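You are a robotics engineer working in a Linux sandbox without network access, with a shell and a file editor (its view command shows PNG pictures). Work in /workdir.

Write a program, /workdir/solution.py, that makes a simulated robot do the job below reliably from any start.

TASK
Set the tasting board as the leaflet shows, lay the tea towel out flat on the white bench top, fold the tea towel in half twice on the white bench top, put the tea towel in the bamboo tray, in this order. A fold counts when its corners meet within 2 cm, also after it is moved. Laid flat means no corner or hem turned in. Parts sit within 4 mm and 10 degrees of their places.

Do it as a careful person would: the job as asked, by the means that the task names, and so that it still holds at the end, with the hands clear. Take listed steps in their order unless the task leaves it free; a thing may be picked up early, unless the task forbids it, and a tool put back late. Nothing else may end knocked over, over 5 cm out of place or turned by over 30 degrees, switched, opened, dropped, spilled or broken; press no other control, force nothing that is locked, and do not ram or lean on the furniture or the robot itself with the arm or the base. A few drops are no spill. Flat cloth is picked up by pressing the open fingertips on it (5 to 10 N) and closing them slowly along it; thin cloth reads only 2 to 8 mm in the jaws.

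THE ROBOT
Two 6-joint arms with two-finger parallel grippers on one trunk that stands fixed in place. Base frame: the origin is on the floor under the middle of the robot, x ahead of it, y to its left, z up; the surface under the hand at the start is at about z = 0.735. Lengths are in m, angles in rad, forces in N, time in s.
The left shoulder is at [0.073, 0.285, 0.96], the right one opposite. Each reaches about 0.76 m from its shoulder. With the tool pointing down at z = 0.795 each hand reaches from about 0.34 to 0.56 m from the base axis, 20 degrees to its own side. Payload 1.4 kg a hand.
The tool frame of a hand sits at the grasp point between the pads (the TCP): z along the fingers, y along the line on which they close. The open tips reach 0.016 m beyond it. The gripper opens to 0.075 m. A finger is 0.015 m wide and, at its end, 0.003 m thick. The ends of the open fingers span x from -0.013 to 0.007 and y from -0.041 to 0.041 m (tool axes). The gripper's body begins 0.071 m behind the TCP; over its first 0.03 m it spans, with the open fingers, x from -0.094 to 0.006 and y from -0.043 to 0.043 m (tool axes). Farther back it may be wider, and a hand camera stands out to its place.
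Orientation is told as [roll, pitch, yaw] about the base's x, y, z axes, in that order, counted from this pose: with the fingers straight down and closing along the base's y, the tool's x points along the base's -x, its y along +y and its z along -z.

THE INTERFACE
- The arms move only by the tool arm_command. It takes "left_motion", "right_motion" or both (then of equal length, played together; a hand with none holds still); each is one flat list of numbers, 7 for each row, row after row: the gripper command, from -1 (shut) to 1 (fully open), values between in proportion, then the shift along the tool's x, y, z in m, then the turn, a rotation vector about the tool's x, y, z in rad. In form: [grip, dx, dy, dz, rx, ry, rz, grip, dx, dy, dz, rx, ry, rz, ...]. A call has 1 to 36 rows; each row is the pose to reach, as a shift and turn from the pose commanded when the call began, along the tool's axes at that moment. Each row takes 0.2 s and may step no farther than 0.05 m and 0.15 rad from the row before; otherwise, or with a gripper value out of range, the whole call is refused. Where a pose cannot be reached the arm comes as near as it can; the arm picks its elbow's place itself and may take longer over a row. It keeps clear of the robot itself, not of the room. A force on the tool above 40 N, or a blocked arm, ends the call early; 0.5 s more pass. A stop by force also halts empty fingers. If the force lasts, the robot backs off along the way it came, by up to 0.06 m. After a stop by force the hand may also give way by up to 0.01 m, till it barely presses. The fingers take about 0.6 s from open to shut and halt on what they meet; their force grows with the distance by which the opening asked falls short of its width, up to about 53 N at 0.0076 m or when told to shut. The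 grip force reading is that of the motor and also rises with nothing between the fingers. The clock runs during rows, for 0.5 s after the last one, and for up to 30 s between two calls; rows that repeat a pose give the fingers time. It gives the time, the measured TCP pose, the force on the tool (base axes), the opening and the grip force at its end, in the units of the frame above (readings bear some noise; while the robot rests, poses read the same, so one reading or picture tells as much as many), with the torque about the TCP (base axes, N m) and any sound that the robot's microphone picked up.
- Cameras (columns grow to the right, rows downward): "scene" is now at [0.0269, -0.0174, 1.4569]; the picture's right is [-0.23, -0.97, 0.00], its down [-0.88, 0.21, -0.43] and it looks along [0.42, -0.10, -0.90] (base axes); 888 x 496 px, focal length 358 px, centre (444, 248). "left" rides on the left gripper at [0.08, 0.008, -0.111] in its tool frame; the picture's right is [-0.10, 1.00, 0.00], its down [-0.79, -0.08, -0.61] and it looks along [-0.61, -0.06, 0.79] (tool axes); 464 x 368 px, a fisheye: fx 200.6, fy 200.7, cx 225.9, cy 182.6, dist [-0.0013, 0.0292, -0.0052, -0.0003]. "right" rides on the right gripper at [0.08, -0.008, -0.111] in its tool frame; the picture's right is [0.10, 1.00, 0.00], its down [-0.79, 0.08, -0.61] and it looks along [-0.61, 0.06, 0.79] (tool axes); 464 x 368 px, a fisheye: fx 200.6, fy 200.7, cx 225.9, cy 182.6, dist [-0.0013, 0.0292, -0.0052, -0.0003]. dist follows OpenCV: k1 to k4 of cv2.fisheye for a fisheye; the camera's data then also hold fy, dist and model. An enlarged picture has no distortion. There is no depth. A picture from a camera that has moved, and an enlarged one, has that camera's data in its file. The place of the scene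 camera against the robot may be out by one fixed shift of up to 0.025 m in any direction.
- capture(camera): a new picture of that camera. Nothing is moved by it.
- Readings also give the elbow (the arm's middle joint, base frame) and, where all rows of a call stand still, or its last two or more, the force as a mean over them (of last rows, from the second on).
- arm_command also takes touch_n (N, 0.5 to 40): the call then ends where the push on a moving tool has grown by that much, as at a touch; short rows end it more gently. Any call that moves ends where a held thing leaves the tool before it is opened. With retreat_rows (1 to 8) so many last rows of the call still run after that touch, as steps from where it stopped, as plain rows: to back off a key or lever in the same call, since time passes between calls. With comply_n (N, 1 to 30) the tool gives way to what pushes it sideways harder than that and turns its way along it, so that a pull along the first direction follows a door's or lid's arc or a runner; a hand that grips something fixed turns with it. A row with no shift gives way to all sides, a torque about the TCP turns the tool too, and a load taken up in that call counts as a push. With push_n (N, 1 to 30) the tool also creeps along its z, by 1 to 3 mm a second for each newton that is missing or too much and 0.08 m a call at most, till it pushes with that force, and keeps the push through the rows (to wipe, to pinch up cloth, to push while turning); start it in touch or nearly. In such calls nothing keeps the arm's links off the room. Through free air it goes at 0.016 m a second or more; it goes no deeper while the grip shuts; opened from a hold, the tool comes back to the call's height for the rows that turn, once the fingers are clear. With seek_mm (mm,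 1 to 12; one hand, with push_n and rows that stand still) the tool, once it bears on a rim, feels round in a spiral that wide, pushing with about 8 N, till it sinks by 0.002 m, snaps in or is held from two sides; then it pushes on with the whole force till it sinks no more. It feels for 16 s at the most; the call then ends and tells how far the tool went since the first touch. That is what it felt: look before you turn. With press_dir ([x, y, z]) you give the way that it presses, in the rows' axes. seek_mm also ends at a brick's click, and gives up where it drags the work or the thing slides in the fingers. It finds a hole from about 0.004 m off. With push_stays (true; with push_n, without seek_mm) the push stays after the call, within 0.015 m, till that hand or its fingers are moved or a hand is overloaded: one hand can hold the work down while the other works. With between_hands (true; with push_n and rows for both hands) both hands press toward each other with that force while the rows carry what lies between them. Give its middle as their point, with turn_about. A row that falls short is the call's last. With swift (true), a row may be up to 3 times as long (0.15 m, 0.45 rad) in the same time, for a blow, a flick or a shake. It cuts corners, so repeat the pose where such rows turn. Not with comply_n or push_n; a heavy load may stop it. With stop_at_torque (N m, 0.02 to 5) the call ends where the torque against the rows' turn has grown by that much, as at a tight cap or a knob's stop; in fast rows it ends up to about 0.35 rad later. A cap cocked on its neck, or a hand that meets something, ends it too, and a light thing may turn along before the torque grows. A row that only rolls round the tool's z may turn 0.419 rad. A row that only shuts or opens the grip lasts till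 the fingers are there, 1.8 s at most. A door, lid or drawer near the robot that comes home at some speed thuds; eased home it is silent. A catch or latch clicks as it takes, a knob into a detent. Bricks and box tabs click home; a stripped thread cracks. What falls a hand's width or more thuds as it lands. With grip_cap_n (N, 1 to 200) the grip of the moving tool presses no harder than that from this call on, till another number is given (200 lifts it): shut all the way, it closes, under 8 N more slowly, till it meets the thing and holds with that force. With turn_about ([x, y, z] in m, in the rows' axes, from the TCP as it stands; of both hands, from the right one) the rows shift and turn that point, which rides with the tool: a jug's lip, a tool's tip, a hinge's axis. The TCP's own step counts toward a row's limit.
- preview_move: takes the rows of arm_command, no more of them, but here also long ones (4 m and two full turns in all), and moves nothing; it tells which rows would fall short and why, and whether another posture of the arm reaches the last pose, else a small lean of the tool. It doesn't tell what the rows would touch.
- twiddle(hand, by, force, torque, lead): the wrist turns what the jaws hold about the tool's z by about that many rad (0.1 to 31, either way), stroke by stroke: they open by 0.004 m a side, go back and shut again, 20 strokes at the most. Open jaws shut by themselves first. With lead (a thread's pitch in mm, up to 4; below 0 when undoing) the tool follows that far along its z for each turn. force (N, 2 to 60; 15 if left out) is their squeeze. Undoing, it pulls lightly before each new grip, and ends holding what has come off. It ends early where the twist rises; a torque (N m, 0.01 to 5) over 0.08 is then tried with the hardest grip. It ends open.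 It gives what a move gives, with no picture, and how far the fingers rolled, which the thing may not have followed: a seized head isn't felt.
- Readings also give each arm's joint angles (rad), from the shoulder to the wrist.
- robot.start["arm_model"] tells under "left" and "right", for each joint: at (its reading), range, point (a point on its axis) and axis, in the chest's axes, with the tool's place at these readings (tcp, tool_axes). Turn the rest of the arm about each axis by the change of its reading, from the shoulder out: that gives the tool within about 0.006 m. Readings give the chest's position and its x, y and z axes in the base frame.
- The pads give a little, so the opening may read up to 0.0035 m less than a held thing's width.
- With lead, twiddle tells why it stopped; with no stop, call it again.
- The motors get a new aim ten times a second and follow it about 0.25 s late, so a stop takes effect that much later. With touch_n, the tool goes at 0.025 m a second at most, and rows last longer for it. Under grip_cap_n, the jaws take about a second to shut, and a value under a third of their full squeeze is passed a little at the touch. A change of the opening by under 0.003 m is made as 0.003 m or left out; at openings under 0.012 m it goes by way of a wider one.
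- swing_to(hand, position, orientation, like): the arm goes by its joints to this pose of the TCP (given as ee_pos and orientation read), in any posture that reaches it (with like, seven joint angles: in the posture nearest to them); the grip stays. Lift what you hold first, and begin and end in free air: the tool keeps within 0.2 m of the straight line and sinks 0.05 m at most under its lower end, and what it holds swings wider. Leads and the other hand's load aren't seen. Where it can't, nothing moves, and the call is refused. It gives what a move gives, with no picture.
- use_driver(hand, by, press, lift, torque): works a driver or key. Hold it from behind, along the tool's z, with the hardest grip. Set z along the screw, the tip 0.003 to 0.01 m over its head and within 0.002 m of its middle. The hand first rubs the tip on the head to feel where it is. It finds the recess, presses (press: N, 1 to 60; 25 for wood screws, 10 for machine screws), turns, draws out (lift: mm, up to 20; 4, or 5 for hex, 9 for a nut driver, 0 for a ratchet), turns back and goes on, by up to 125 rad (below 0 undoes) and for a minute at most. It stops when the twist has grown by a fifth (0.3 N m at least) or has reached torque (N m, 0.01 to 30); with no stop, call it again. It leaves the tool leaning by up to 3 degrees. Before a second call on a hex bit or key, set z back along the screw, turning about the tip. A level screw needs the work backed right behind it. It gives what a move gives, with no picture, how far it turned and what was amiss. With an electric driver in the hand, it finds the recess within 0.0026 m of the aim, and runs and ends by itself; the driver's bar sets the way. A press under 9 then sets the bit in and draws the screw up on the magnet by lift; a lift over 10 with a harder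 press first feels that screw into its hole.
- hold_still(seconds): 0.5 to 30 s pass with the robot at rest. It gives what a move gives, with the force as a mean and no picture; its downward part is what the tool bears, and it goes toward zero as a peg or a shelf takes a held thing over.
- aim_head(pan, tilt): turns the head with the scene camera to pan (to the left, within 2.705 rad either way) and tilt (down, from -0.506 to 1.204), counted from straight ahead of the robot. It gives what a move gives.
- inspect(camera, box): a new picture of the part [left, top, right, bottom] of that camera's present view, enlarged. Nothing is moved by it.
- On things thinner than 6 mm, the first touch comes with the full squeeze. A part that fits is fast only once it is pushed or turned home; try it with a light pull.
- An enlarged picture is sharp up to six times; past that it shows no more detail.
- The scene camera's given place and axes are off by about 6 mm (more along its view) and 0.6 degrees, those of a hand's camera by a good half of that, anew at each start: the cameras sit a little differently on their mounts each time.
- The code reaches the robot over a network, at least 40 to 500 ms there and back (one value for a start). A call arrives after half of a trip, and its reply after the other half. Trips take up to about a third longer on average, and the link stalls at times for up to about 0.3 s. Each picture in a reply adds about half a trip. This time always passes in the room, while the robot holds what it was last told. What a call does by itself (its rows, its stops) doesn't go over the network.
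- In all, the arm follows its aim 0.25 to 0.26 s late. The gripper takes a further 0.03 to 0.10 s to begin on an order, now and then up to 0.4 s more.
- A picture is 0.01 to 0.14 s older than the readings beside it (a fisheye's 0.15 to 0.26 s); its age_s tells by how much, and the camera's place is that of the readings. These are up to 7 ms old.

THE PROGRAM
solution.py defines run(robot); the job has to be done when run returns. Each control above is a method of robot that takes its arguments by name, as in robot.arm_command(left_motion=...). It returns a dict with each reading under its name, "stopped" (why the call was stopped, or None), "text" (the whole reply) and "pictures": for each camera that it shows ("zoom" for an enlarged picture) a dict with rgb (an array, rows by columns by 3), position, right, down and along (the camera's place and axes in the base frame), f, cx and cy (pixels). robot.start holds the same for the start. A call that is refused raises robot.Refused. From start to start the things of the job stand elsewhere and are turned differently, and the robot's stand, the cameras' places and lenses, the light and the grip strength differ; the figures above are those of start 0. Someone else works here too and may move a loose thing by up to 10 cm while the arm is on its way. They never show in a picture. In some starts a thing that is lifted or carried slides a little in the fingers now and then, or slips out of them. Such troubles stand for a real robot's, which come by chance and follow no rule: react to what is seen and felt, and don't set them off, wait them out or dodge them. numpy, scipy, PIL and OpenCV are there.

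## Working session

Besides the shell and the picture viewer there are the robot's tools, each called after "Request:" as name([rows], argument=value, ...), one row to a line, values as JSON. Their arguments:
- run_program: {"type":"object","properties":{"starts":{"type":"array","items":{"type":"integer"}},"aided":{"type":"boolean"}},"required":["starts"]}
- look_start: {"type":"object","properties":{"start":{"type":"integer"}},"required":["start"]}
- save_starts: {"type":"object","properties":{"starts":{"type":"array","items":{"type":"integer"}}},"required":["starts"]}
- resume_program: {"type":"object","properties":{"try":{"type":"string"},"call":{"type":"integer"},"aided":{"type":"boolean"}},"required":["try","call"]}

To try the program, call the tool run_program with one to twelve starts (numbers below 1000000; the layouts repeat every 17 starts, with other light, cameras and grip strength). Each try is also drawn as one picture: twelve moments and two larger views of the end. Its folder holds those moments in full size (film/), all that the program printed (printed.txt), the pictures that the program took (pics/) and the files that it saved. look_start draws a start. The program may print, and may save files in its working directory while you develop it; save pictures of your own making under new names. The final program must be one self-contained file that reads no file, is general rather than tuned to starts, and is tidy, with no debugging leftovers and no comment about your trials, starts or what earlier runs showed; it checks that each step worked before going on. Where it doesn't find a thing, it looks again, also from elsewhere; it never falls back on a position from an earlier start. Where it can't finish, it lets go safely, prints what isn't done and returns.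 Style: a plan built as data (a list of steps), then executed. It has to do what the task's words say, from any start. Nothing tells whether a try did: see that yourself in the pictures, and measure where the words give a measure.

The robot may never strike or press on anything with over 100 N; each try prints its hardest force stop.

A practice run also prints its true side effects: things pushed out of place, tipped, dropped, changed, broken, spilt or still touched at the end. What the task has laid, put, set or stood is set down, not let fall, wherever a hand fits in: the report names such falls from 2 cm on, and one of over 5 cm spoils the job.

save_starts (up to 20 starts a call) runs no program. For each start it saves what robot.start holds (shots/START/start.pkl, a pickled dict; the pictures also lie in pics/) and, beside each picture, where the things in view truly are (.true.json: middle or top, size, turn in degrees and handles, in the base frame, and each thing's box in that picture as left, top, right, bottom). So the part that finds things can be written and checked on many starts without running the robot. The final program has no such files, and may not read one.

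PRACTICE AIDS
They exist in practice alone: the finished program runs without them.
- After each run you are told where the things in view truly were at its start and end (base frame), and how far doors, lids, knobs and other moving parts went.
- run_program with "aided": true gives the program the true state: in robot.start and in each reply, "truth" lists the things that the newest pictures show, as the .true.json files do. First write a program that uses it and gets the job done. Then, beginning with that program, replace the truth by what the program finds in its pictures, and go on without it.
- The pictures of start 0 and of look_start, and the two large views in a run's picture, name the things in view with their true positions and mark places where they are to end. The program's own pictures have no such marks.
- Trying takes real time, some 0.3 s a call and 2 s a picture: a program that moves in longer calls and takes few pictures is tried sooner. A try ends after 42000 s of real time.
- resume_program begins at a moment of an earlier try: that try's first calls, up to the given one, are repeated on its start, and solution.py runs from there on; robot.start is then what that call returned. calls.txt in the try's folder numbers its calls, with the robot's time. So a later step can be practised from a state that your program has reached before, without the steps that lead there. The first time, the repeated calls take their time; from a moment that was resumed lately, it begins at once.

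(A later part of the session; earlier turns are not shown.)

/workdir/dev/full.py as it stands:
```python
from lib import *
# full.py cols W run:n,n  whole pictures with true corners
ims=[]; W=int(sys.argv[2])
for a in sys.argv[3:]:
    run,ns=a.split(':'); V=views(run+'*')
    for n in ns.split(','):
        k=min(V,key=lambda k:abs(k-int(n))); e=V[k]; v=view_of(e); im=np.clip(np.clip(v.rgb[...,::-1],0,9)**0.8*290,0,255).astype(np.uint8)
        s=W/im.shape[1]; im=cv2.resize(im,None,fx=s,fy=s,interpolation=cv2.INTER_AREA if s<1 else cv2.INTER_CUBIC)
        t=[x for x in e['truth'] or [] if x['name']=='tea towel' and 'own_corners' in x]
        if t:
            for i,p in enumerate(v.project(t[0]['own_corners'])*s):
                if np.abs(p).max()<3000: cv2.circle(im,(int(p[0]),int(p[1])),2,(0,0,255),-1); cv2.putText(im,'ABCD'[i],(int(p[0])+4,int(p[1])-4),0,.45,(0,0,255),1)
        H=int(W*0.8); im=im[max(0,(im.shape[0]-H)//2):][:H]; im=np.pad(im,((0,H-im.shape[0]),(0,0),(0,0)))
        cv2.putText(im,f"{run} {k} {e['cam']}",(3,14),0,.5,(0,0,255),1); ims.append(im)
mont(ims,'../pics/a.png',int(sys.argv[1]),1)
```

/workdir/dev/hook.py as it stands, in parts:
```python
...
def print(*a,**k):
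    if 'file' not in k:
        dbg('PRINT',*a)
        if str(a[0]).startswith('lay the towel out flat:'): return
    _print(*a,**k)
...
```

```bash
cd /workdir/runs; for r in 265 269 272; do echo == $r; awk '/STEP put the towel in the tray/{f=1} f{print} /STEP lay the towel/{if(f){exit}}' 072_start$r/dbg.txt | grep -v "^.*cloth seen\|survey" | cut -c1-260 | head -24; done
```

```text
== 265
 969 1572.8 STEP put the towel in the tray
 972 1572.8 TRUE look 0.27 0.752 [[290, 40, 736], [307, 29, 742], [288, 48, 737], [285, 40, 736]]
 972 1572.8 FOLDED 2 [0.148 0.159 0.151 0.149] [0.157 0.154 0.157 0.154] [0.001 0.004 0.013 0.001] 0.2711
 981 1592.9 TRUE down [-1.469  0.132 -0.806] [-0.2, 4.1, 8.4] 0.27 0.752 [[290, 40, 736], [307, 29, 742], [288, 48, 737], [285, 40, 736]] ('l', [359, 197, 746], 28.8)
 982 1594.0 TRUE round [-5.569 -1.568  2.5  ] [2.4, 1.5, -1.5] 0.27 0.752 [[290, 40, 736], [307, 29, 742], [288, 48, 737], [285, 40, 736]] ('l', [355, 195, 749], 29.1)
 983 1595.9 TRUE round [ -2.969 -19.768   2.6  ] [2.7, 1.9, -1.8] 0.26 0.752 [[290, 40, 736], [307, 29, 742], [288, 48, 737], [285, 40, 736]] ('l', [357, 177, 749], 29.1)
 984 1597.7 TRUE round [ -3.469 -43.968   3.2  ] [1.7, 1.5, -1.7] 0.25 0.761 [[287, 34, 736], [304, 22, 742], [286, 42, 737], [283, 33, 736]] ('l', [357, 153, 750], 29.1)
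 986 1599.1 view 0
 988 1603.0 TRUE shut 0.25 0.759 [[287, 38, 736], [303, 26, 742], [285, 46, 737], [282, 38, 736]] ('l', [358, 162, 742], 8.1)
 989 1610.8 TRUE laid 0.22 0.811 [[312, 325, 741], [330, 314, 746], [314, 329, 740], [309, 323, 741]] ('l', [365, 455, 750], 8.1)
 991 1614.0 TRUE opened 0.23 0.806 [[312, 322, 740], [331, 311, 746], [314, 327, 740], [309, 320, 741]] ('l', [365, 453, 751], 14.3)
 992 1616.0 TRUE out 0.22 0.83 [[314, 355, 740], [333, 345, 746], [316, 360, 740], [311, 353, 741]] ('l', [366, 478, 792], 14.3)
 993 1617.9 PRINT put_in_  0.15 [21 23 24] n993 t2732
 993 1617.9 STEP check the towel in the tray
 996 1622.7  
 996 1622.7 PRINT check the towel in the tray: the tea towel isn't in view
 999 1625.6  
 999 1625.6 PRINT check the towel in the tray: the tea towel isn't in view
1002 1628.7  
1002 1628.7 PRINT check the towel in the tray: the tea towel isn't in view
1003 1631.7 PRINT check_t FAILED 0.09 [36 52 57] n1003 t2763
1003 1631.7 STEP lay the towel out flat
== 269
 940 1271.9 STEP put the towel in the tray
 943 1271.9 TRUE look 0.28 0.757 [[361, -29, 736], [368, -38, 736], [361, -39, 736], [341, -27, 737]]
 943 1271.9 FOLDED 2 [0.141 0.152 0.169 0.149] [0.166 0.152 0.166 0.152] [0.    0.001 0.013 0.014] 0.2724
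 952 1287.8 TRUE down [-2.715  0.553 -2.174] [-1.2, 1.2, 7.1] 0.28 0.757 [[361, -29, 736], [368, -38, 736], [361, -39, 736], [341, -27, 737]] ('l', [421, 106, 745], 31.4)
 953 1288.6 TRUE round [-3.915 -1.247  1.7  ] [0.1, 0.7, -2.9] 0.28 0.757 [[361, -29, 736], [368, -38, 736], [361, -39, 736], [341, -27, 737]] ('l', [420, 104, 749], 31.7)
 954 1290.0 TRUE round [ -0.615 -20.847   3.6  ] [1.5, -0.2, -1.1] 0.28 0.757 [[361, -29, 736], [368, -38, 736], [361, -39, 736], [341, -27, 737]] ('l', [423, 85, 750], 31.7)
 955 1291.6 TRUE round [ -2.815 -44.447   4.   ] [-0.6, 0.9, -0.5] 0.27 0.759 [[359, -50, 736], [365, -59, 736], [359, -60, 736], [339, -48, 737]] ('l', [421, 61, 751], 31.7)
 957 1292.7 view 0
 959 1295.5 TRUE shut 0.27 0.759 [[359, -52, 737], [365, -62, 736], [358, -63, 737], [338, -34, 736]] ('l', [423, 68, 745], 2.7)
 960 1302.4 TRUE laid 0.27 0.766 [[360, 253, 741], [366, 246, 741], [361, 242, 742], [335, 274, 740]] ('l', [410, 377, 757], 2.7)
 962 1304.6 TRUE opened 0.27 0.766 [[360, 252, 741], [367, 245, 741], [361, 241, 742], [335, 271, 740]] ('l', [407, 370, 758], 13.6)
 963 1306.4 TRUE out 0.26 0.8 [[361, 276, 741], [367, 269, 741], [362, 265, 742], [335, 294, 740]] ('l', [405, 394, 797], 13.6)
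 964 1308.0 PRINT put_in_  0.19 [32 40 41] n964 t2242
 964 1308.0 STEP check the towel in the tray
 967 1312.1  
 967 1312.1 PRINT check the towel in the tray: the tea towel isn't in view
 970 1314.0  
 970 1314.0 PRINT check the towel in the tray: the tea towel isn't in view
 973 1316.2  
 973 1316.2 PRINT check the towel in the tray: the tea towel isn't in view
 974 1318.1 PRINT check_t FAILED 0.35 [89 98] n974 t2261
 974 1318.1 STEP lay the towel out flat
== 272
3012 4102.4 STEP put the towel in the tray
3015 4102.4 TRUE look 0.28 0.762 [[441, -126, 736], [434, -132, 742], [432, -144, 742], [409, -158, 739]]
3015 4102.4 FOLDED 2 [0.151 0.151 0.146 0.17 ] [0.165 0.161 0.165 0.161] [0.001 0.003 0.001 0.022] 0.2786
3024 4117.9 TRUE down [-4.304  1.776  1.432] [-3.7, 2.9, 10.0] 0.28 0.762 [[441, -126, 736], [434, -132, 742], [432, -144, 742], [409, -158, 739]] ('l', [362, 12, 748], 30.2)
3025 4118.9 TRUE round [-0.804  0.676  3.   ] [-0.6, 0.1, -1.2] 0.28 0.762 [[441, -126, 736], [434, -132, 742], [432, -144, 742], [409, -158, 739]] ('l', [366, 11, 750], 30.6)
3026 4120.2 TRUE round [  0.896 -19.524   3.9  ] [-1.8, 0.6, 1.0] 0.28 0.761 [[441, -126, 736], [434, -132, 742], [432, -144, 742], [409, -158, 739]] ('l', [367, -10, 751], 30.6)
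3027 4121.8 TRUE round [  0.296 -43.824   3.7  ] [-2.2, 2.4, 1.6] 0.27 0.76 [[441, -146, 736], [434, -152, 742], [432, -163, 742], [409, -178, 739]] ('l', [367, -34, 751], 30.6)
3029 4122.9 view 0
3031 4126.0 TRUE shut 0.27 0.767 [[441, -147, 736], [436, -145, 743], [435, -157, 745], [409, -178, 739]] ('l', [367, -25, 742], 8.6)
3032 4132.8 TRUE laid 0.27 0.779 [[455, 171, 740], [446, 182, 747], [450, 170, 749], [426, 143, 746]] ('l', [370, 295, 746], 8.2)
3034 4135.4 TRUE opened 0.27 0.77 [[455, 171, 740], [446, 182, 747], [450, 170, 749], [426, 143, 745]] ('l', [368, 289, 748], 13.7)
3035 4137.2 TRUE out 0.25 0.808 [[453, 205, 740], [444, 217, 747], [448, 204, 750], [423, 177, 746]] ('l', [368, 314, 787], 13.7)
3036 4138.8 PRINT put_in_  0.18 [37 43 46] n3036 t7915
3036 4138.8 STEP check the towel in the tray
3039 4142.9  
3039 4142.9 PRINT check the towel in the tray: the tea towel isn't in view
3042 4144.7  
3042 4144.7 PRINT check the towel in the tray: the tea towel isn't in view
3045 4146.8  
3045 4146.8 PRINT check the towel in the tray: the tea towel isn't in view
3046 4148.5 PRINT check_t FAILED 0.3 [124 144 169] n3046 t7938
```

```bash
cd /workdir/runs; for r in 064_* 072_*; do awk -v R=$r '/STEP put the towel in the tray/{f=1} /STEP check the towel/{if(f)print ""; f=0} f&&/TRUE (shut|laid|opened|out)/{ if($4=="shut")printf "%s n%s ",R,$1; printf "%s top %s tipz %s w %s | ",$4,$6,$(NF-1),$NF} f&&/PRINT put the towel/{print " MISS"}' $r/dbg.txt; done | tr -d '],)' | cut -c1-200; cat ../dev/raw.py
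```

```text
064_start240 n833 shut top 0.757 tipz 742 w 5.5 | laid top 0.771 tipz 748 w 5.5 | opened top 0.769 tipz 749 w 14.4 | out top 0.76 tipz 789 w 14.4 | 
064_start241 n802 shut top 0.758 tipz 743 w 3.8 | laid top 0.775 tipz 754 w 2.2 | opened top 0.769 tipz 752 w 13.9 | out top 0.767 tipz 789 w 13.9 | 
064_start241 n2078 shut top 0.765 tipz 747 w 2.9 | laid top 0.794 tipz 754 w 2.9 | opened top 0.779 tipz 753 w 13.6 | out top 0.766 tipz 791 w 13.6 | 
064_start241 n3186 shut top 0.763 tipz 739 w 8.6 | laid top 0.769 tipz 747 w 8.6 | opened top 0.77 tipz 745 w 13.8 | out top 0.803 tipz 783 w 13.8 | 
064_start243 n1333 shut top 0.777 tipz 740 w 0.0 |  MISS
opened top 0.784 tipz 751 w 35.6 | 064_start243 n1358 shut top 0.79 tipz 746 w 2.5 | laid top 0.797 tipz 752 w 2.5 | opened top 0.787 tipz 752 w 13.7 | out top 0.774 tipz 792 w 13.7 | 
064_start243 n2399 shut top 0.755 tipz 747 w 1.8 | laid top 0.768 tipz 752 w 1.8 | opened top 0.763 tipz 752 w 13.7 | out top 0.761 tipz 793 w 13.7 | 
064_start244 n648 shut top 0.769 tipz 746 w 3.7 | laid top 0.786 tipz 751 w 3.6 | opened top 0.777 tipz 753 w 14.3 | out top 0.771 tipz 792 w 14.3 | 
064_start244 n1309 shut top 0.761 tipz 741 w 8.3 | laid top 0.771 tipz 748 w 8.4 | opened top 0.774 tipz 749 w 14.4 | out top 0.802 tipz 788 w 14.4 | 
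064_start244 n1884 shut top 0.76 tipz 742 w 4.0 | laid top 0.766 tipz 747 w 4.0 | opened top 0.766 tipz 748 w 14.4 | out top 0.766 tipz 788 w 14.4 | 
064_start244 n2838 shut top 0.758 tipz 745 w 3.4 | laid top 0.781 tipz 751 w 3.4 | opened top 0.767 tipz 752 w 13.7 | out top 0.755 tipz 791 w 13.7 | 
064_start245 n2905 shut top 0.761 tipz 746 w 3.8 | laid top 0.772 tipz 751 w 3.8 | opened top 0.765 tipz 753 w 13.8 | out top 0.761 tipz 792 w 13.8 | 
 MISS
064_start247 n690 shut top 0.768 tipz 737 w 3.6 | laid top 0.776 tipz 755 w 3.0 | opened top 0.774 tipz 737 w 48.4 | 064_start247 n712 shut top 0.765 tipz 737 w 6.2 | laid top 0.798 tipz 755 w 2.3 | o
064_start248 n1851 shut top 0.766 tipz 744 w 4.0 | laid top 0.803 tipz 751 w 3.6 | opened top 0.775 tipz 750 w 13.6 | out top 0.766 tipz 790 w 13.6 | 
064_start249 n1583 shut top 0.76 tipz 743 w 3.7 | laid top 0.767 tipz 749 w 3.7 | opened top 0.771 tipz 749 w 14.4 | out top 0.764 tipz 790 w 14.4 | 
064_start249 n2296 shut top 0.764 tipz 746 w 3.3 | laid top 0.779 tipz 752 w 3.3 | opened top 0.775 tipz 753 w 14.1 | out top 0.76 tipz 791 w 14.1 | 
 MISS
064_start249 n2820 shut top 0.767 tipz 737 w 3.1 | laid top 0.79 tipz 760 w 3.0 | opened top 0.769 tipz 743 w 48.0 | 064_start249 n2843 shut top 0.76 tipz 738 w 5.0 | laid top 0.775 tipz 753 w 4.6 | o
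072_start262 n802 shut top 0.76 tipz 743 w 1.8 | laid top 0.776 tipz 748 w 2.1 | opened top 0.772 tipz 751 w 14.3 | out top 0.772 tipz 790 w 14.3 | 
072_start262 n1299 shut top 0.762 tipz 745 w 4.6 | laid top 0.764 tipz 750 w 4.6 | opened top 0.762 tipz 752 w 14.3 | out top 0.762 tipz 792 w 14.3 | 
072_start264 n1305 shut top 0.765 tipz 744 w 2.7 | laid top 0.768 tipz 754 w 2.7 | opened top 0.765 tipz 754 w 13.5 | out top 0.765 tipz 793 w 13.5 | 
072_start264 n2050 shut top 0.75 tipz 741 w 4.8 | laid top 0.758 tipz 747 w 4.8 | opened top 0.755 tipz 749 w 13.8 | out top 0.752 tipz 790 w 13.8 | 
072_start264 n2969 shut top 0.758 tipz 745 w 3.6 | laid top 0.769 tipz 755 w 3.6 | opened top 0.77 tipz 758 w 13.5 | out top 0.764 tipz 797 w 13.5 | 
072_start265 n988 shut top 0.759 tipz 742 w 8.1 | laid top 0.811 tipz 750 w 8.1 | opened top 0.806 tipz 751 w 14.3 | out top 0.83 tipz 792 w 14.3 | 
072_start266 n1823 shut top 0.764 tipz 743 w 8.4 | laid top 0.769 tipz 748 w 8.4 | opened top 0.77 tipz 748 w 13.7 | out top 0.76 tipz 786 w 13.7 | 
072_start267 n1223 shut top 0.753 tipz 745 w 3.7 | laid top 0.763 tipz 752 w 3.7 | opened top 0.762 tipz 754 w 14.3 | out top 0.758 tipz 793 w 14.3 | 
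072_start267 n2204 shut top 0.756 tipz 749 w 2.1 | laid top 0.764 tipz 755 w 2.1 | opened top 0.762 tipz 756 w 14.5 | out top 0.762 tipz 796 w 14.5 | 
072_start269 n959 shut top 0.759 tipz 745 w 2.7 | laid top 0.766 tipz 757 w 2.7 | opened top 0.766 tipz 758 w 13.6 | out top 0.8 tipz 797 w 13.6 | 
072_start270 n724 shut top 0.761 tipz 741 w 0.0 |  MISS
opened top 0.761 tipz 752 w 35.8 | 072_start270 n749 shut top 0.761 tipz 741 w 0.0 |  MISS
opened top 0.761 tipz 752 w 35.8 | 072_start270 n774 shut top 0.761 tipz 740 w 0.0 |  MISS
opened top 0.761 tipz 750 w 35.8 | 072_start270 n799 shut top 0.761 tipz 741 w 0.0 |  MISS
opened top 0.761 tipz 752 w 35.8 | 072_start270 n821 shut top 0.765 tipz 737 w 4.2 | laid top 0.785 tipz 756 w 3.8 | opened top 0.768 tipz 739 w 48.3 | 072_start270 n843 shut top 0.775 tipz 738 w 2.6 
opened top 0.754 tipz 749 w 35.8 | 072_start270 n1232 shut top 0.759 tipz 747 w 2.2 | laid top 0.764 tipz 758 w 2.2 | opened top 0.76 tipz 759 w 13.4 | out top 0.758 tipz 797 w 13.4 | 
072_start270 n2625 shut top 0.753 tipz 743 w 4.2 | laid top 0.762 tipz 752 w 4.5 | opened top 0.758 tipz 752 w 14.1 | out top 0.751 tipz 789 w 14.1 | 
072_start271 n1522 shut top 0.757 tipz 746 w 3.1 | laid top 0.763 tipz 756 w 3.4 | opened top 0.761 tipz 757 w 14.3 | out top 0.762 tipz 796 w 14.3 | 
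072_start272 n3031 shut top 0.767 tipz 742 w 8.6 | laid top 0.779 tipz 746 w 8.2 | opened top 0.77 tipz 748 w 13.7 | out top 0.808 tipz 787 w 13.7 | 
from lib import *
# raw.py cols width run:n,n   pictures cropped to the towel, true corners as small dots
ims=[]; W=int(sys.argv[2])
for a in sys.argv[3:]:
    run,ns=a.split(':'); V=views(run+'*')
    for n in ns.split(','):
        k=min(V,key=lambda k:abs(k-int(n))); e=V[k]; v=view_of(e); im=np.clip(v.rgb[...,::-1]*300,0,255).astype(np.uint8)
        px=np.argwhere((blobs(opened(is_cloth(v),2),50) or [np.ones(im.shape[:2],bool)])[0]); lo,hi=px.min(0),px.max(0); c=(lo+hi)/2; r=(hi-lo).max()/2+12; s=W/2/r
        M=np.array([[s,0,W/2-s*c[1]],[0,s,W/2-s*c[0]]]); im=cv2.warpAffine(im,M,(W,W),flags=cv2.INTER_CUBIC)
        t=[x for x in e['truth'] or [] if x['name']=='tea towel' and 'own_corners' in x]
        if t:
            for i,p in enumerate(v.project(t[0]['own_corners'])):
                p=M@[*p,1]
                if np.abs(p).max()<3000: cv2.circle(im,(int(p[0]),int(p[1])),2,(0,0,255),-1); cv2.putText(im,'ABCD'[i],(int(p[0])+4,int(p[1])-4),0,.45,(0,0,255),1)
        cv2.putText(im,f"{run} {k} {e['cam']}",(3,14),0,.55,(0,0,255),1); ims.append(im)
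mont(ims,'../pics/a.png',int(sys.argv[1]),1)
```

```bash
cd /workdir/runs; n=$(grep -n "isn't in view" 072_start268/dbg.txt | head -1 | cut -d: -f1); head -$n 072_start268/dbg.txt | grep -v "cloth seen\|survey\|hover\|tip seen" | tail -45 | cut -c1-230
```

```text
1195 1618.5 PREVIEW ok
1205 1635.2 HEIGHTS [-0.437  5.075  0.215 -6.635] [[0.329, -0.181], [0.621, -0.184], [0.624, 0.108], [0.332, 0.111]]
1205 1635.2 PRINT spread  0.95 [1, 1, 1, 2, 18] n1205 t2539
1205 1635.2 STEP pull the towel square
1209 1643.3 TRUE look 0.95 0.75 [[346, 109, 736], [604, 107, 736], [606, -185, 736], [314, -183, 737]]
1209 1643.3 DIAGONALS [0.418 0.411] False
1212 1643.3 TRUE look 0.95 0.75 [[346, 109, 736], [604, 107, 736], [606, -185, 736], [314, -183, 737]]
1212 1643.3 PRINT pull_sq  0.95 [1, 1, 1, 2, 18] n1212 t2549
1212 1643.3 STEP fold the towel in half
1215 1643.3 TRUE look 0.95 0.75 [[346, 109, 736], [604, 107, 736], [606, -185, 736], [314, -183, 737]]
1215 1643.3 PREVIEW ok
1215 1643.3 crease pinches ('right', [0.476, -0.177], [0.0, 0.12, -0.99], 1.56, 0.84) ('left', [0.478, 0.103], [-0.0, -0.25, -0.97], -1.58, 0.84)
1215 1643.3 lay plan 0.2852 [ 0.445 -0.035  0.74 ] [-1. -0. -0.] 0.0103
1228 1666.7 pressed right -1.0806 [ 2.053 -0.109  0.   ] [-2.5, -1.0, 9.7]
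1234 1673.2 pressed left 1.8875 [-1.703 -0.048  0.   ] [2.2, -1.8, 10.6]
1234 1673.2 TRUE pressed 0.95 0.75 [[346, 109, 736], [604, 107, 736], [606, -185, 737], [314, -183, 737]] ('l', [477, 103, 736], 42.3) ('r', [478, -177, 736], 42.6)
1235 1678.5 STOP stopped in row 10 (left hand): the held thing left the tool; the commanded pose  ('l', [0.478, 0.1, 0.756], [0.4, -0.4, 0.2]) ('r', [0.478, -0.176, 0.755], [-1.1, 0.1, 0.2]) gap 0.032
1237 1681.3 TRUE shut 0.83 0.757 [[337, 108, 736], [593, 95, 736], [562, -198, 736], [337, -187, 737]] ('l', [477, 103, 736], 2.1) ('r', [478, -178, 736], 2.3)
1238 1682.6 TRUE lifted 0.82 0.76 [[337, 109, 736], [592, 95, 736], [565, -197, 736], [336, -186, 737]] ('l', [476, 103, 746], 2.1) ('r', [479, -178, 750], 2.3)
1243 1687.5 TRUE hung [0, 0] 0.09 0.901 [[469, 109, 759], [470, 96, 756], [476, -197, 777], [469, -184, 755]] ('l', [476, 103, 889], 2.1) ('r', [477, -176, 890], 2.3)
1245 1692.0 TRUE ready 0.13 0.893 [[643, 112, 748], [650, 102, 749], [642, -191, 765], [638, -181, 750]] ('l', [643, 107, 884], 2.1) ('r', [641, -174, 887], 2.3)
1246 1694.9 TRUE laid [[0.73, 0.13, -0.67], [0.73, -0.26, -0.64]] 0.51 0.75 [[582, 105, 744], [582, 95, 746], [557, -198, 739], [577, -187, 736]] ('l', [455, 101, 751], 2.1) ('r', [451, -173, 747], 2.3)
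1248 1697.8 TRUE opened 0.51 0.752 [[582, 105, 744], [582, 95, 746], [557, -198, 738], [577, -187, 736]] ('l', [458, 102, 755], 11.8) ('r', [456, -173, 751], 12.4)
1249 1699.5 TRUE out 0.51 0.754 [[583, 80, 744], [582, 70, 746], [513, -216, 738], [534, -208, 736]] ('l', [411, 105, 757], 11.8) ('r', [408, -175, 753], 12.4)
1256 1711.1 TRUE look 0.46 0.751 [[462, -336, 744], [457, -344, 746], [278, -574, 736], [255, -474, 721]]
1256 1711.1 PRINT fold_on  0.46 [ 10 104] n1256 t2699
1256 1711.1 STEP press the crease flat
1259 1711.1 TRUE look 0.46 0.751 [[462, -336, 744], [457, -344, 746], [278, -574, 736], [255, -474, 721]]
1259 1711.1 FOLDED 1 [0.16  0.316 0.15  0.248] [0.155 0.303 0.155 0.303] [0.024 0.018 0.004 0.003] 0.4806
1259 1711.1  
1259 1711.1 PRINT press the crease flat: the corners of the folded towel don't meet
1259 1711.1 PRINT press_c FAILED 0.46 [ 10 104] n1259 t2702
1259 1711.1 STEP lay the towel out flat
1262 1711.1 TRUE look 0.46 0.751 [[462, -336, 744], [457, -344, 746], [278, -574, 736], [255, -474, 721]]
1262 1711.1 pair 0.0
1262 1711.1 LAY shake False
1262 1711.1 PREVIEW ok
1273 1731.7 pressed right 0.773 [0.174 1.641 0.027] [1.7, -1.1, 8.0]
1273 1731.7 TRUE pressed 0.46 0.751 [[462, -336, 744], [457, -344, 746], [278, -574, 736], [255, -474, 721]] ('r', [363, -289, 737], 47.9)
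1275 1736.1 TRUE shut 0.39 0.752 [[456, -337, 743], [451, -345, 745], [259, -562, 736], [258, -465, 708]] ('r', [363, -305, 737], 0.0)
1276 1738.4 TRUE undone 0.31 0.751 [[432, -363, 746], [424, -368, 748], [243, -499, 643], [278, -413, 660]] ('r', [362, -292, 737], 47.7)
1277 1740.1  
1277 1740.1 PRINT lay the towel out flat: the fingers didn't get a good hold of the towel
1282 1747.0  
1282 1747.0 PRINT lay the towel out flat: the tea towel isn't in view
```

```bash
cd /workdir/dev; cat v2.py; python3 v2.py 072 | cut -c1-900
```

```text
import sys,re,glob
# per spread: openness sequence and robot time
for d in sorted(glob.glob('/workdir/runs/'+sys.argv[1]+'*')):
    on=False
    for l in open(d+'/dbg.txt'):
        w=l.split()
        if len(w)<3 or not w[0].isdigit(): continue
        if w[2]=='STEP':
            if on: print(' => %ds'%(float(w[1])-t0))
            on='lay the towel' in l; t0=float(w[1])
            if on: print(d[-3:],'t%d'%t0,end=': ')
        elif on and w[2]=='TRUE' and w[3]=='look': print(' %d'%(float(w[4])*100),end='')
        elif on and w[2]=='LAY': print({'lay_out':'','turn_over':'T','shake':'S'}.get(w[3],w[3])+('' if w[3]!='lay_out' else {'0.011':'c'}.get(w[4],'h')),end='')
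        elif on and w[2]=='MEND': print('i' if int(w[3])<4 else 'p',end='')
        elif on and w[2]=='PRINT' and 'lay the' in l: print('!',end='')
    if on: print(' ...')
262 t309:  33c! 37c 57c! 91p 93p 93i 95 => 336s
262 t1220:  28S 32c 67c! 69c 96i 97 => 308s
262 t2096:  26S 26S 24S 24S 24c 43c! 45c 44c 69c!!! 51c 55c 79T 71i 72h 90p 90p 90p 90i 90T! 86T 67h 90p 90p 90i 90T 73i 74h 97i 97i 99i 99T 85i 85h 79c 49c 66c! 32c 59c! 60c 46c 73! ...
263 t563:  32S 40c! 40c! 40c 60c! 57c! 60c! 59S! 60S! 61c 62c! 63c 93p 94i 96i 97 => 860s
263 t1767:  48c 47c 65c 96 => 271s
263 t2396:  46c 39c 41c 44c 52c 56c 57c 87p 87p 87p 87i 88p 88T! 87T 64h 90p 90p 90i 90p 90T 70h! 68h 75c! 78c! 37c! 34c 35c! 41c 45c 47c! 49c! 49c 59c 67c 75c! 74c 85c 89! ...
264 t574:  31c 52c 68c! 69c! 70c! 72c 93i 94 => 386s
264 t1423:  25S 26S 24S 39c 84p 84p 84p 84p 86i 86i 87p 87p 89p 89p 89p 90T 81i 82h 97i 97i 97 => 632s
264 t2499:  27S 26c 47c! 23c 38c 41c 42c 47c 73c 82p 82p 83p 85p 85p 85p 85i 92p 92i 91T 80h 94p 94i 96i 97 => 890s
265 t325:  30c 66c 93i 94T 79h 81c 99i 99T 83i 85h 97p 97 => 746s
265 t1631: !!!!!!!!!!!!!!!!!!!!!!!!!!!!!!!!!!!!!!!! => 119s
265 t1750: !!!!!!!!!!!!!!!!!!!!!!!!!!!!!!!!!!!!!!!! => 119s
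265 t1870: !!!!!!!!!!!!!!!!!!!!!!!!!!!!!!!!!!!!!!!! => 119s
265 t1989: !!!!!!!!!!!!!!!!!!!!!!!!!!!!!!!!!!!!!!!! => 118s
265 t2108: !!!!!!!!!!!!!!!!!!!!!!!!!!!!!!!!!!!!!!!! => 119s
265 t2227: !!!!!!!!!!!!!!!!!!!!!!!!!!!!!!!!!!!!!!!! => 120s
265 t2347: !!!!!!!!!!!!!!!!!!!!!!!!!!!!!!!!!!!!!!!! => 118s
265 t2466: !!!!!!!!!!!!!!!!!!!!!!!!!!!!!!!!!!!!!!!! ...
266 t276:  30c 47c 63c 69c!!!! 28c! 70c! 75c! 72c! 66c! 33S 37c 60c 59c 94i 96 => 819s
266 t1439:  28S 48c! 50c 56c! 56c 86p 86p 86p 86p 86p 86i 88T 82i 82h 94p 93p 94i 94p 95 => 727s
266 t2573:  27S 28c!!! 34c 43c! 42c 44c 52c! 52c 75c 66c! 64c 49c 77c 77c 93i 95i 96i 95T 84h! 80h 97 => 1139s
267 t324:  28c 39c 45c 47c 81T 72i 72h! 70h 85c 93p 93i 94T 81h 97i 97T 83i 83h 95p 95 => 1069s
267 t1913:  27S 45c 47c 60c! 62c 94i 96T 79i 80h 87T 72h 95i 95p 96i 96T 85i 85i 85h 95p 92p 92p 92i 93p 93 => 1188s
268 t403:  32c 46c 94p 94i 94T 86h 97p 97T 84h 94p 95i 97i 97T 85h 92p 93p 93i 94T 79h 95p 95p!!!!!!!! 95T 70h 95 => 1231s
268 t1711:  46S!!!!!!!!!!!!!!!!!!!!!!!!!!!!!!!!!!!!!!!! => 128s
268 t1839: !!!!!!!!!!!!!!!!!!!!!!!!!!!!!!!!!!!!!!!! => 94s
268 t1933: !!!!!!!!!!!!!!!!!!!!!!!!!!!!!!!!!!!!!!!! => 94s
268 t2028: !!!!!!!!!!!!!!!!!!!!!!!!!!!!!!!!!!!!!!!! => 94s
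268 t2122: !!!!!!!!!!!!!!!!!!!!!!!!!!!!!!!!!!!!!!!! => 94s
268 t2216: !!!!!!!!!!!!!!!!!!!!!!!!!!!!!!!!!!!!!!!! => 94s
268 t2311: !!!!!!!!!!!!!!!!!!!!!!!!!!!!!!!!!!!!!!!! => 94s
268 t2405: !!!!!!!!!!!!!!!!!!!!!!!!!!!!!!!!!!!!!!!! ...
269 t294:  28c 43c 73c 60c! 64c 90p 90i 91p 91i 91p 91T 78h 96 => 577s
269 t1318: !!!!!!!!!!!!!!!!!!!!!!!!!!!!!!!!!!!!!!!! => 82s
269 t1400: !!!!!!!!!!!!!!!!!!!!!!!!!!!!!!!!!!!!!!!! => 81s
269 t1481: !!!!!!!!!!!!!!!!!!!!!!!!!!!!!!!!!!!!!!!! => 82s
269 t1564: !!!!!!!!!!!!!!!!!!!!!!!!!!!!!!!!!!!!!!!! => 82s
269 t1646: !!!!!!!!!!!!!!!!!!!!!!!!!!!!!!!!!!!!!!!! => 82s
269 t1729: !!!!!!!!!!!!!!!!!!!!!!!!!!!!!!!!!!!!!!!! => 82s
269 t1811: !!!!!!!!!!!!!!!!!!!!!!!!!!!!!!!!!!!!!!!! => 82s
269 t1893: !!!!!!!!!!!!!!!!!!!!!!!!!!!!!!!!!!!!!!!! ...
270 t264:  25c 28c 41c 95 => 227s
270 t1082:  27S 24S 41c 97 => 175s
270 t1788:  27S 42c! 42c 48c 50c 47c 47c 44c 42c 50c 51c 50c 40c 45c 52c 55c 89p 89p 89p 89i 91p 91p 91p 91T 77h 94p 94p 94p 94i 94i 95T 74h 97i 97T 84i 84h 96 => 1690s
271 t296:  34c 45c!! 51c 79c!!! 52c! 35c 49c 52c 35c 45c! 51c! 52c 52c 45c 34c 45c! 34c!!! 26c 47c 53c! 59c 84T 70h 95 => 1595s
271 t2402:  26S 28c! 28S! 28c! 38c!!! 24c 41c! 26c! 33c 95i 95i 96T 82h 91p 91p 91p 91i 92T 71i 71i 71h 96i 97T 84h 91p 91p 91p 91i 91T 71i 71i 71h 80c! 79! ...
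272 t290:  32c 51c 86T 67h 94p 94p 94p 94T 75h 91p 91p 95i 96T 84h 93p 90p 90p! 90i 93p 94p 94p 94p 93T! 88T 72h 96 => 1057s
272 t1382:  95i 94T 83h 95p 94p 94p 94p 93i 94T 79h 91p 91p 94p 94p 94 => 548s
272 t2022:  42S 37c 47c 47c 48c 47c! 77c 48c 52c 51c 51c 50c 52S 30c 55c 93i 94i 96T 80i 80h 80c 90p 90p 90i 91i 91T 82h 99i 98T 81h 96i 98 => 1661s
273 t341:  33c! 31S 28c 46c 71c 68c! 34c 31c! 32c 55c 59c 57c 94 => 844s
273 t1499:  51c 59c 97 => 190s
273 t1756:  92p 92i 93T 85h 94p 94i 94i 95T 78h 94p 94p 96 => 497s
273 t2766:  50c 46c 45c 48c! 48c 47c 47c! 47c 49c! 37c 55c 39c 47c 88p 88p 91i 93i 94 => 1019s
```

```bash
cd /workdir; ls runs/072_start265/film | tail -4; cd dev; python3 full.py 4 380 072_start265:986 072_start269:957 072_start272:3029 072_start270:722 072_start264:2048 072_start268:1242,1243 072_start262:1297
```

```text
08_2549s.png
09_2561s.png
10_2579s.png
11_2585s.png
```

View /workdir/pics/a.png

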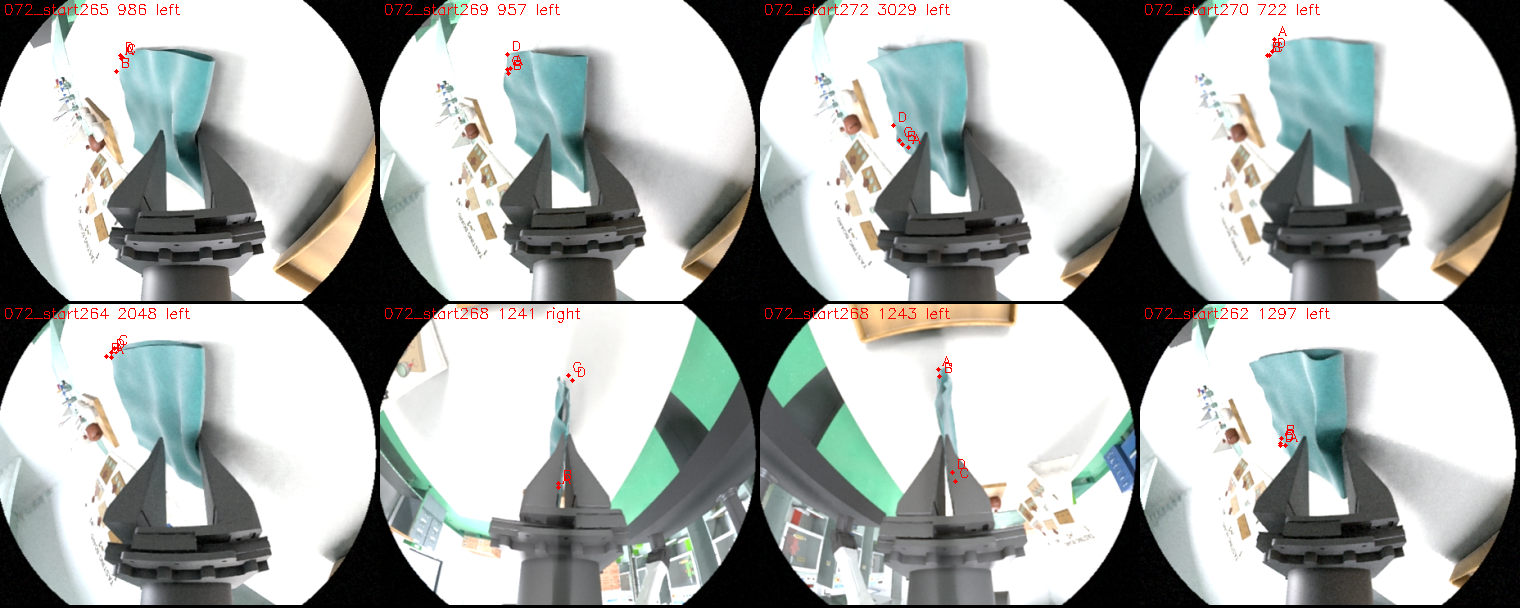

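```bash
cd /workdir; grep -n "slip_out" src_v1[2-5]/*.py | cut -c1-200; ls runs/072_start265 runs/072_start265/film; python3 -c "
import cv2
im=cv2.imread('runs/072_start265/film/11_2585s.png'); print(im.shape); cv2.imwrite('pics/a.png',im)"
```

```text
src_v12/i_hands.py:357:def slip_out(job, hands, steps, opening):
src_v12/k_folds.py:77:    slip_out(job, pinches, [0.045 * way + 0.006 * UP], 0.01 + 0.002 * fold.layers)
src_v12/k_folds.py:223:    slip_out(job, pinches, [0.012 * way + 0.012 * UP, 0.025 * way + 0.04 * UP], 0.014)
src_v13/i_hands.py:357:def slip_out(job, hands, steps, opening):
src_v13/k_folds.py:78:    slip_out(job, pinches, [0.045 * way + 0.006 * UP], 0.01 + 0.002 * fold.layers)
src_v13/k_folds.py:224:    slip_out(job, pinches, [0.012 * way + 0.012 * UP, 0.025 * way + 0.04 * UP], 0.014)
src_v14/i_hands.py:357:def slip_out(job, hands, steps, opening):
src_v14/k_folds.py:78:    slip_out(job, pinches, [0.045 * way + 0.006 * UP], 0.01 + 0.002 * fold.layers)
src_v14/k_folds.py:224:    slip_out(job, pinches, [0.012 * way + 0.012 * UP, 0.025 * way + 0.04 * UP], 0.014)
src_v15/i_hands.py:359:def slip_out(job, hands, steps, opening):
src_v15/k_folds.py:78:    slip_out(job, pinches, [0.045 * way + 0.006 * UP], 0.01 + 0.002 * fold.layers)
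src_v15/k_folds.py:256:    slip_out(job, pinches, [0.016 * way + 0.008 * UP, 0.032 * way + 0.04 * UP], 0.028)
runs/072_start265:
calls.txt
dbg.txt
film
film.png
marks.pkl
pics
printed.txt
solution.py

runs/072_start265/film:
00_0s.png
01_2318s.png
02_2414s.png
03_2449s.png
04_2473s.png
05_2508s.png
06_2520s.png
07_2538s.png
08_2549s.png
09_2561s.png
10_2579s.png
11_2585s.png
(400, 640, 3)
```

View /workdir/pics/a.png

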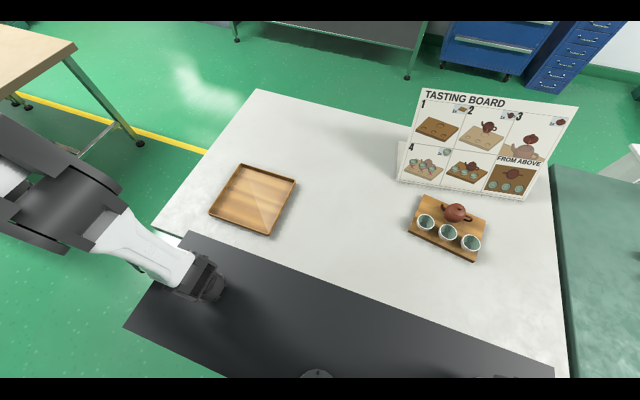

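```bash
cd /workdir; diff src_v15/k_folds.py src/k_folds.py | cut -c1-220
```

```text
3a4
> CORNERS_MEET = 0.02  # how far apart the corners of a fold may lie
7,11c8,12
< # how far inside the outline the pinches are, the opening at which the fingers stop pressing, their force, and how high
< # the fingertips end.
< Fold = namedtuple("Fold", "layers openings bites inset gathered force end")
< FIRST_FOLD = Fold(1, (0.043, 0.043), ((0.35, 3.6), (0.35, 3.6)), 0.009, 0.0, 7.0, 0.005)
< SECOND_FOLD = Fold(2, (0.039, 0.067), ((0.35, 3.1), (1.9, 3.1)), 0.018, 0.012, 10.0, 0.007)
---
> # how far inside the outline the pinches may be, the best first; the opening at which the fingers stop pressing, their
> # force, and how high the fingertips end.
> Fold = namedtuple("Fold", "layers openings bites insets gathered force end")
> FIRST_FOLD = Fold(1, (0.043, 0.043), ((0.35, 3.6), (0.35, 3.6)), (0.009,), 0.0, 7.0, 0.005)
> SECOND_FOLD = Fold(2, (0.043, 0.073), ((0.35, 3.1), (1.9, 3.1)), (0.018, 0.014, 0.01), 0.018, 10.0, 0.007)
86c87,88
<     return {hand: [Nip(end + side * fold.inset * line, across(line), opening, gathered=fold.gathered, bite=bite)]
---
>     return {hand: [Nip(end + side * inset * line, across(line), opening, 60 * (fold.insets[0] - inset),
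>                        gathered=fold.gathered, bite=bite) for inset in fold.insets]
211c213
<         push_on(rig, {hand: [wide.shifted(0.003 * UP - forward * out)]}, pace=0.006)
---
>         push_on(rig, {hand: [wide.shifted(0.004 * UP - forward * out)]}, pace=0.006)
214,232c216,217
<     shut_on_crease(job, hand, opening)
< 
< 
< def shut_on_crease(job, hand, opening):
<     """Rocks a tilted hand till its upper finger pins all layers, and shuts the lower one toward it along the bench."""
<     rig, now = job.rig, job.rig.pose(hand)
<     lower = -upper_side(now)
<     out, tilt, rise = unit(lower[:2]), math.asin(-lower[2]), 2.5 * LAYER
<     pin = at((tips_of(now) + opening / 2 * lower)[:2] - opening * out, BENCH_Z + 3.3 * LAYER)
< 
<     def pinning(width):
<         dip = math.asin(rise / (width + 0.003))
<         return tips_at(pin + at(width / 2 * out, -rise / 2), rot(at((dip - tilt) * across(out), 0)) @ now.R)
< 
<     push_on(rig, {hand: [pinning(opening).shifted(0.001 * UP)]}, turn=0.06, then_press=7.0)
<     dbg("TRUE", "pinned", rig.state[hand + "_contact_force"], job.hand_view(hand) and 0)
<     push_on(rig, {hand: [pinning(width) for width in np.linspace(opening, 0.014, 5)[1:]]}, opening=0.014, turn=0.04, press=7.0)
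<     dbg("TRUE", "wad", rig.state[hand + "_contact_force"], job.hand_view(hand) and 0)
<     push_on(rig, {hand: [pinning(0.008)]}, opening=0.0, turn=0.05)
---
>     now = rig.pose(hand)
>     push_on(rig, {hand: [now.shifted(-upper_side(now) * opening / 2)]}, opening=0.0, pace=0.003)
234,235c219,220
<     dbg("TRUE", "shut", job.hand_view(hand) and 0)
<     if rig.width(hand) < 1.5 * LAYER:
---
>     dbg("TRUE", "shut")
>     if rig.width(hand) < 0.35 * LAYER:
250,251c235,236
<     goal = at(job.tray.p[:2] + (TOWEL_SIDE / 4 - 0.028) * way[:2] + aside * across(way), TRAY_FLOOR_Z + 0.008)
<     rim = at(goal - 0.165 * way, BENCH_Z + 0.048)
---
>     goal = at(job.tray.p[:2] + (TOWEL_SIDE / 4 - 0.005) * way[:2] + aside * across(way), TRAY_FLOOR_Z + 0.007)
>     rim = at(goal - 0.185 * way, BENCH_Z + 0.048)
256c241
<     slip_out(job, pinches, [0.016 * way + 0.008 * UP, 0.032 * way + 0.04 * UP], 0.028)
---
>     slip_out(job, pinches, [0.012 * way + 0.012 * UP, 0.025 * way + 0.04 * UP], 0.014)
260c245,246
<     cloth, _, _, out = look_at_folded(job)
---
>     """Checks that the towel lies within the rim, and that no layer stands out from the others at the loose corner."""
>     cloth, quad, _, out = look_at_folded(job)
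264a251,254
>     apart = norm(cloth.top_layer() - quad[np.argmin(quad @ sum(job.folds))]).min()
>     dbg("APART", apart, sides_of(cloth.box()))
>     if apart > CORNERS_MEET or sides_of(cloth.box()).max() > TOWEL_SIDE / 2 + 0.8 * CORNERS_MEET:
>         raise Undone("the corners of the towel in the tray don't meet")
```

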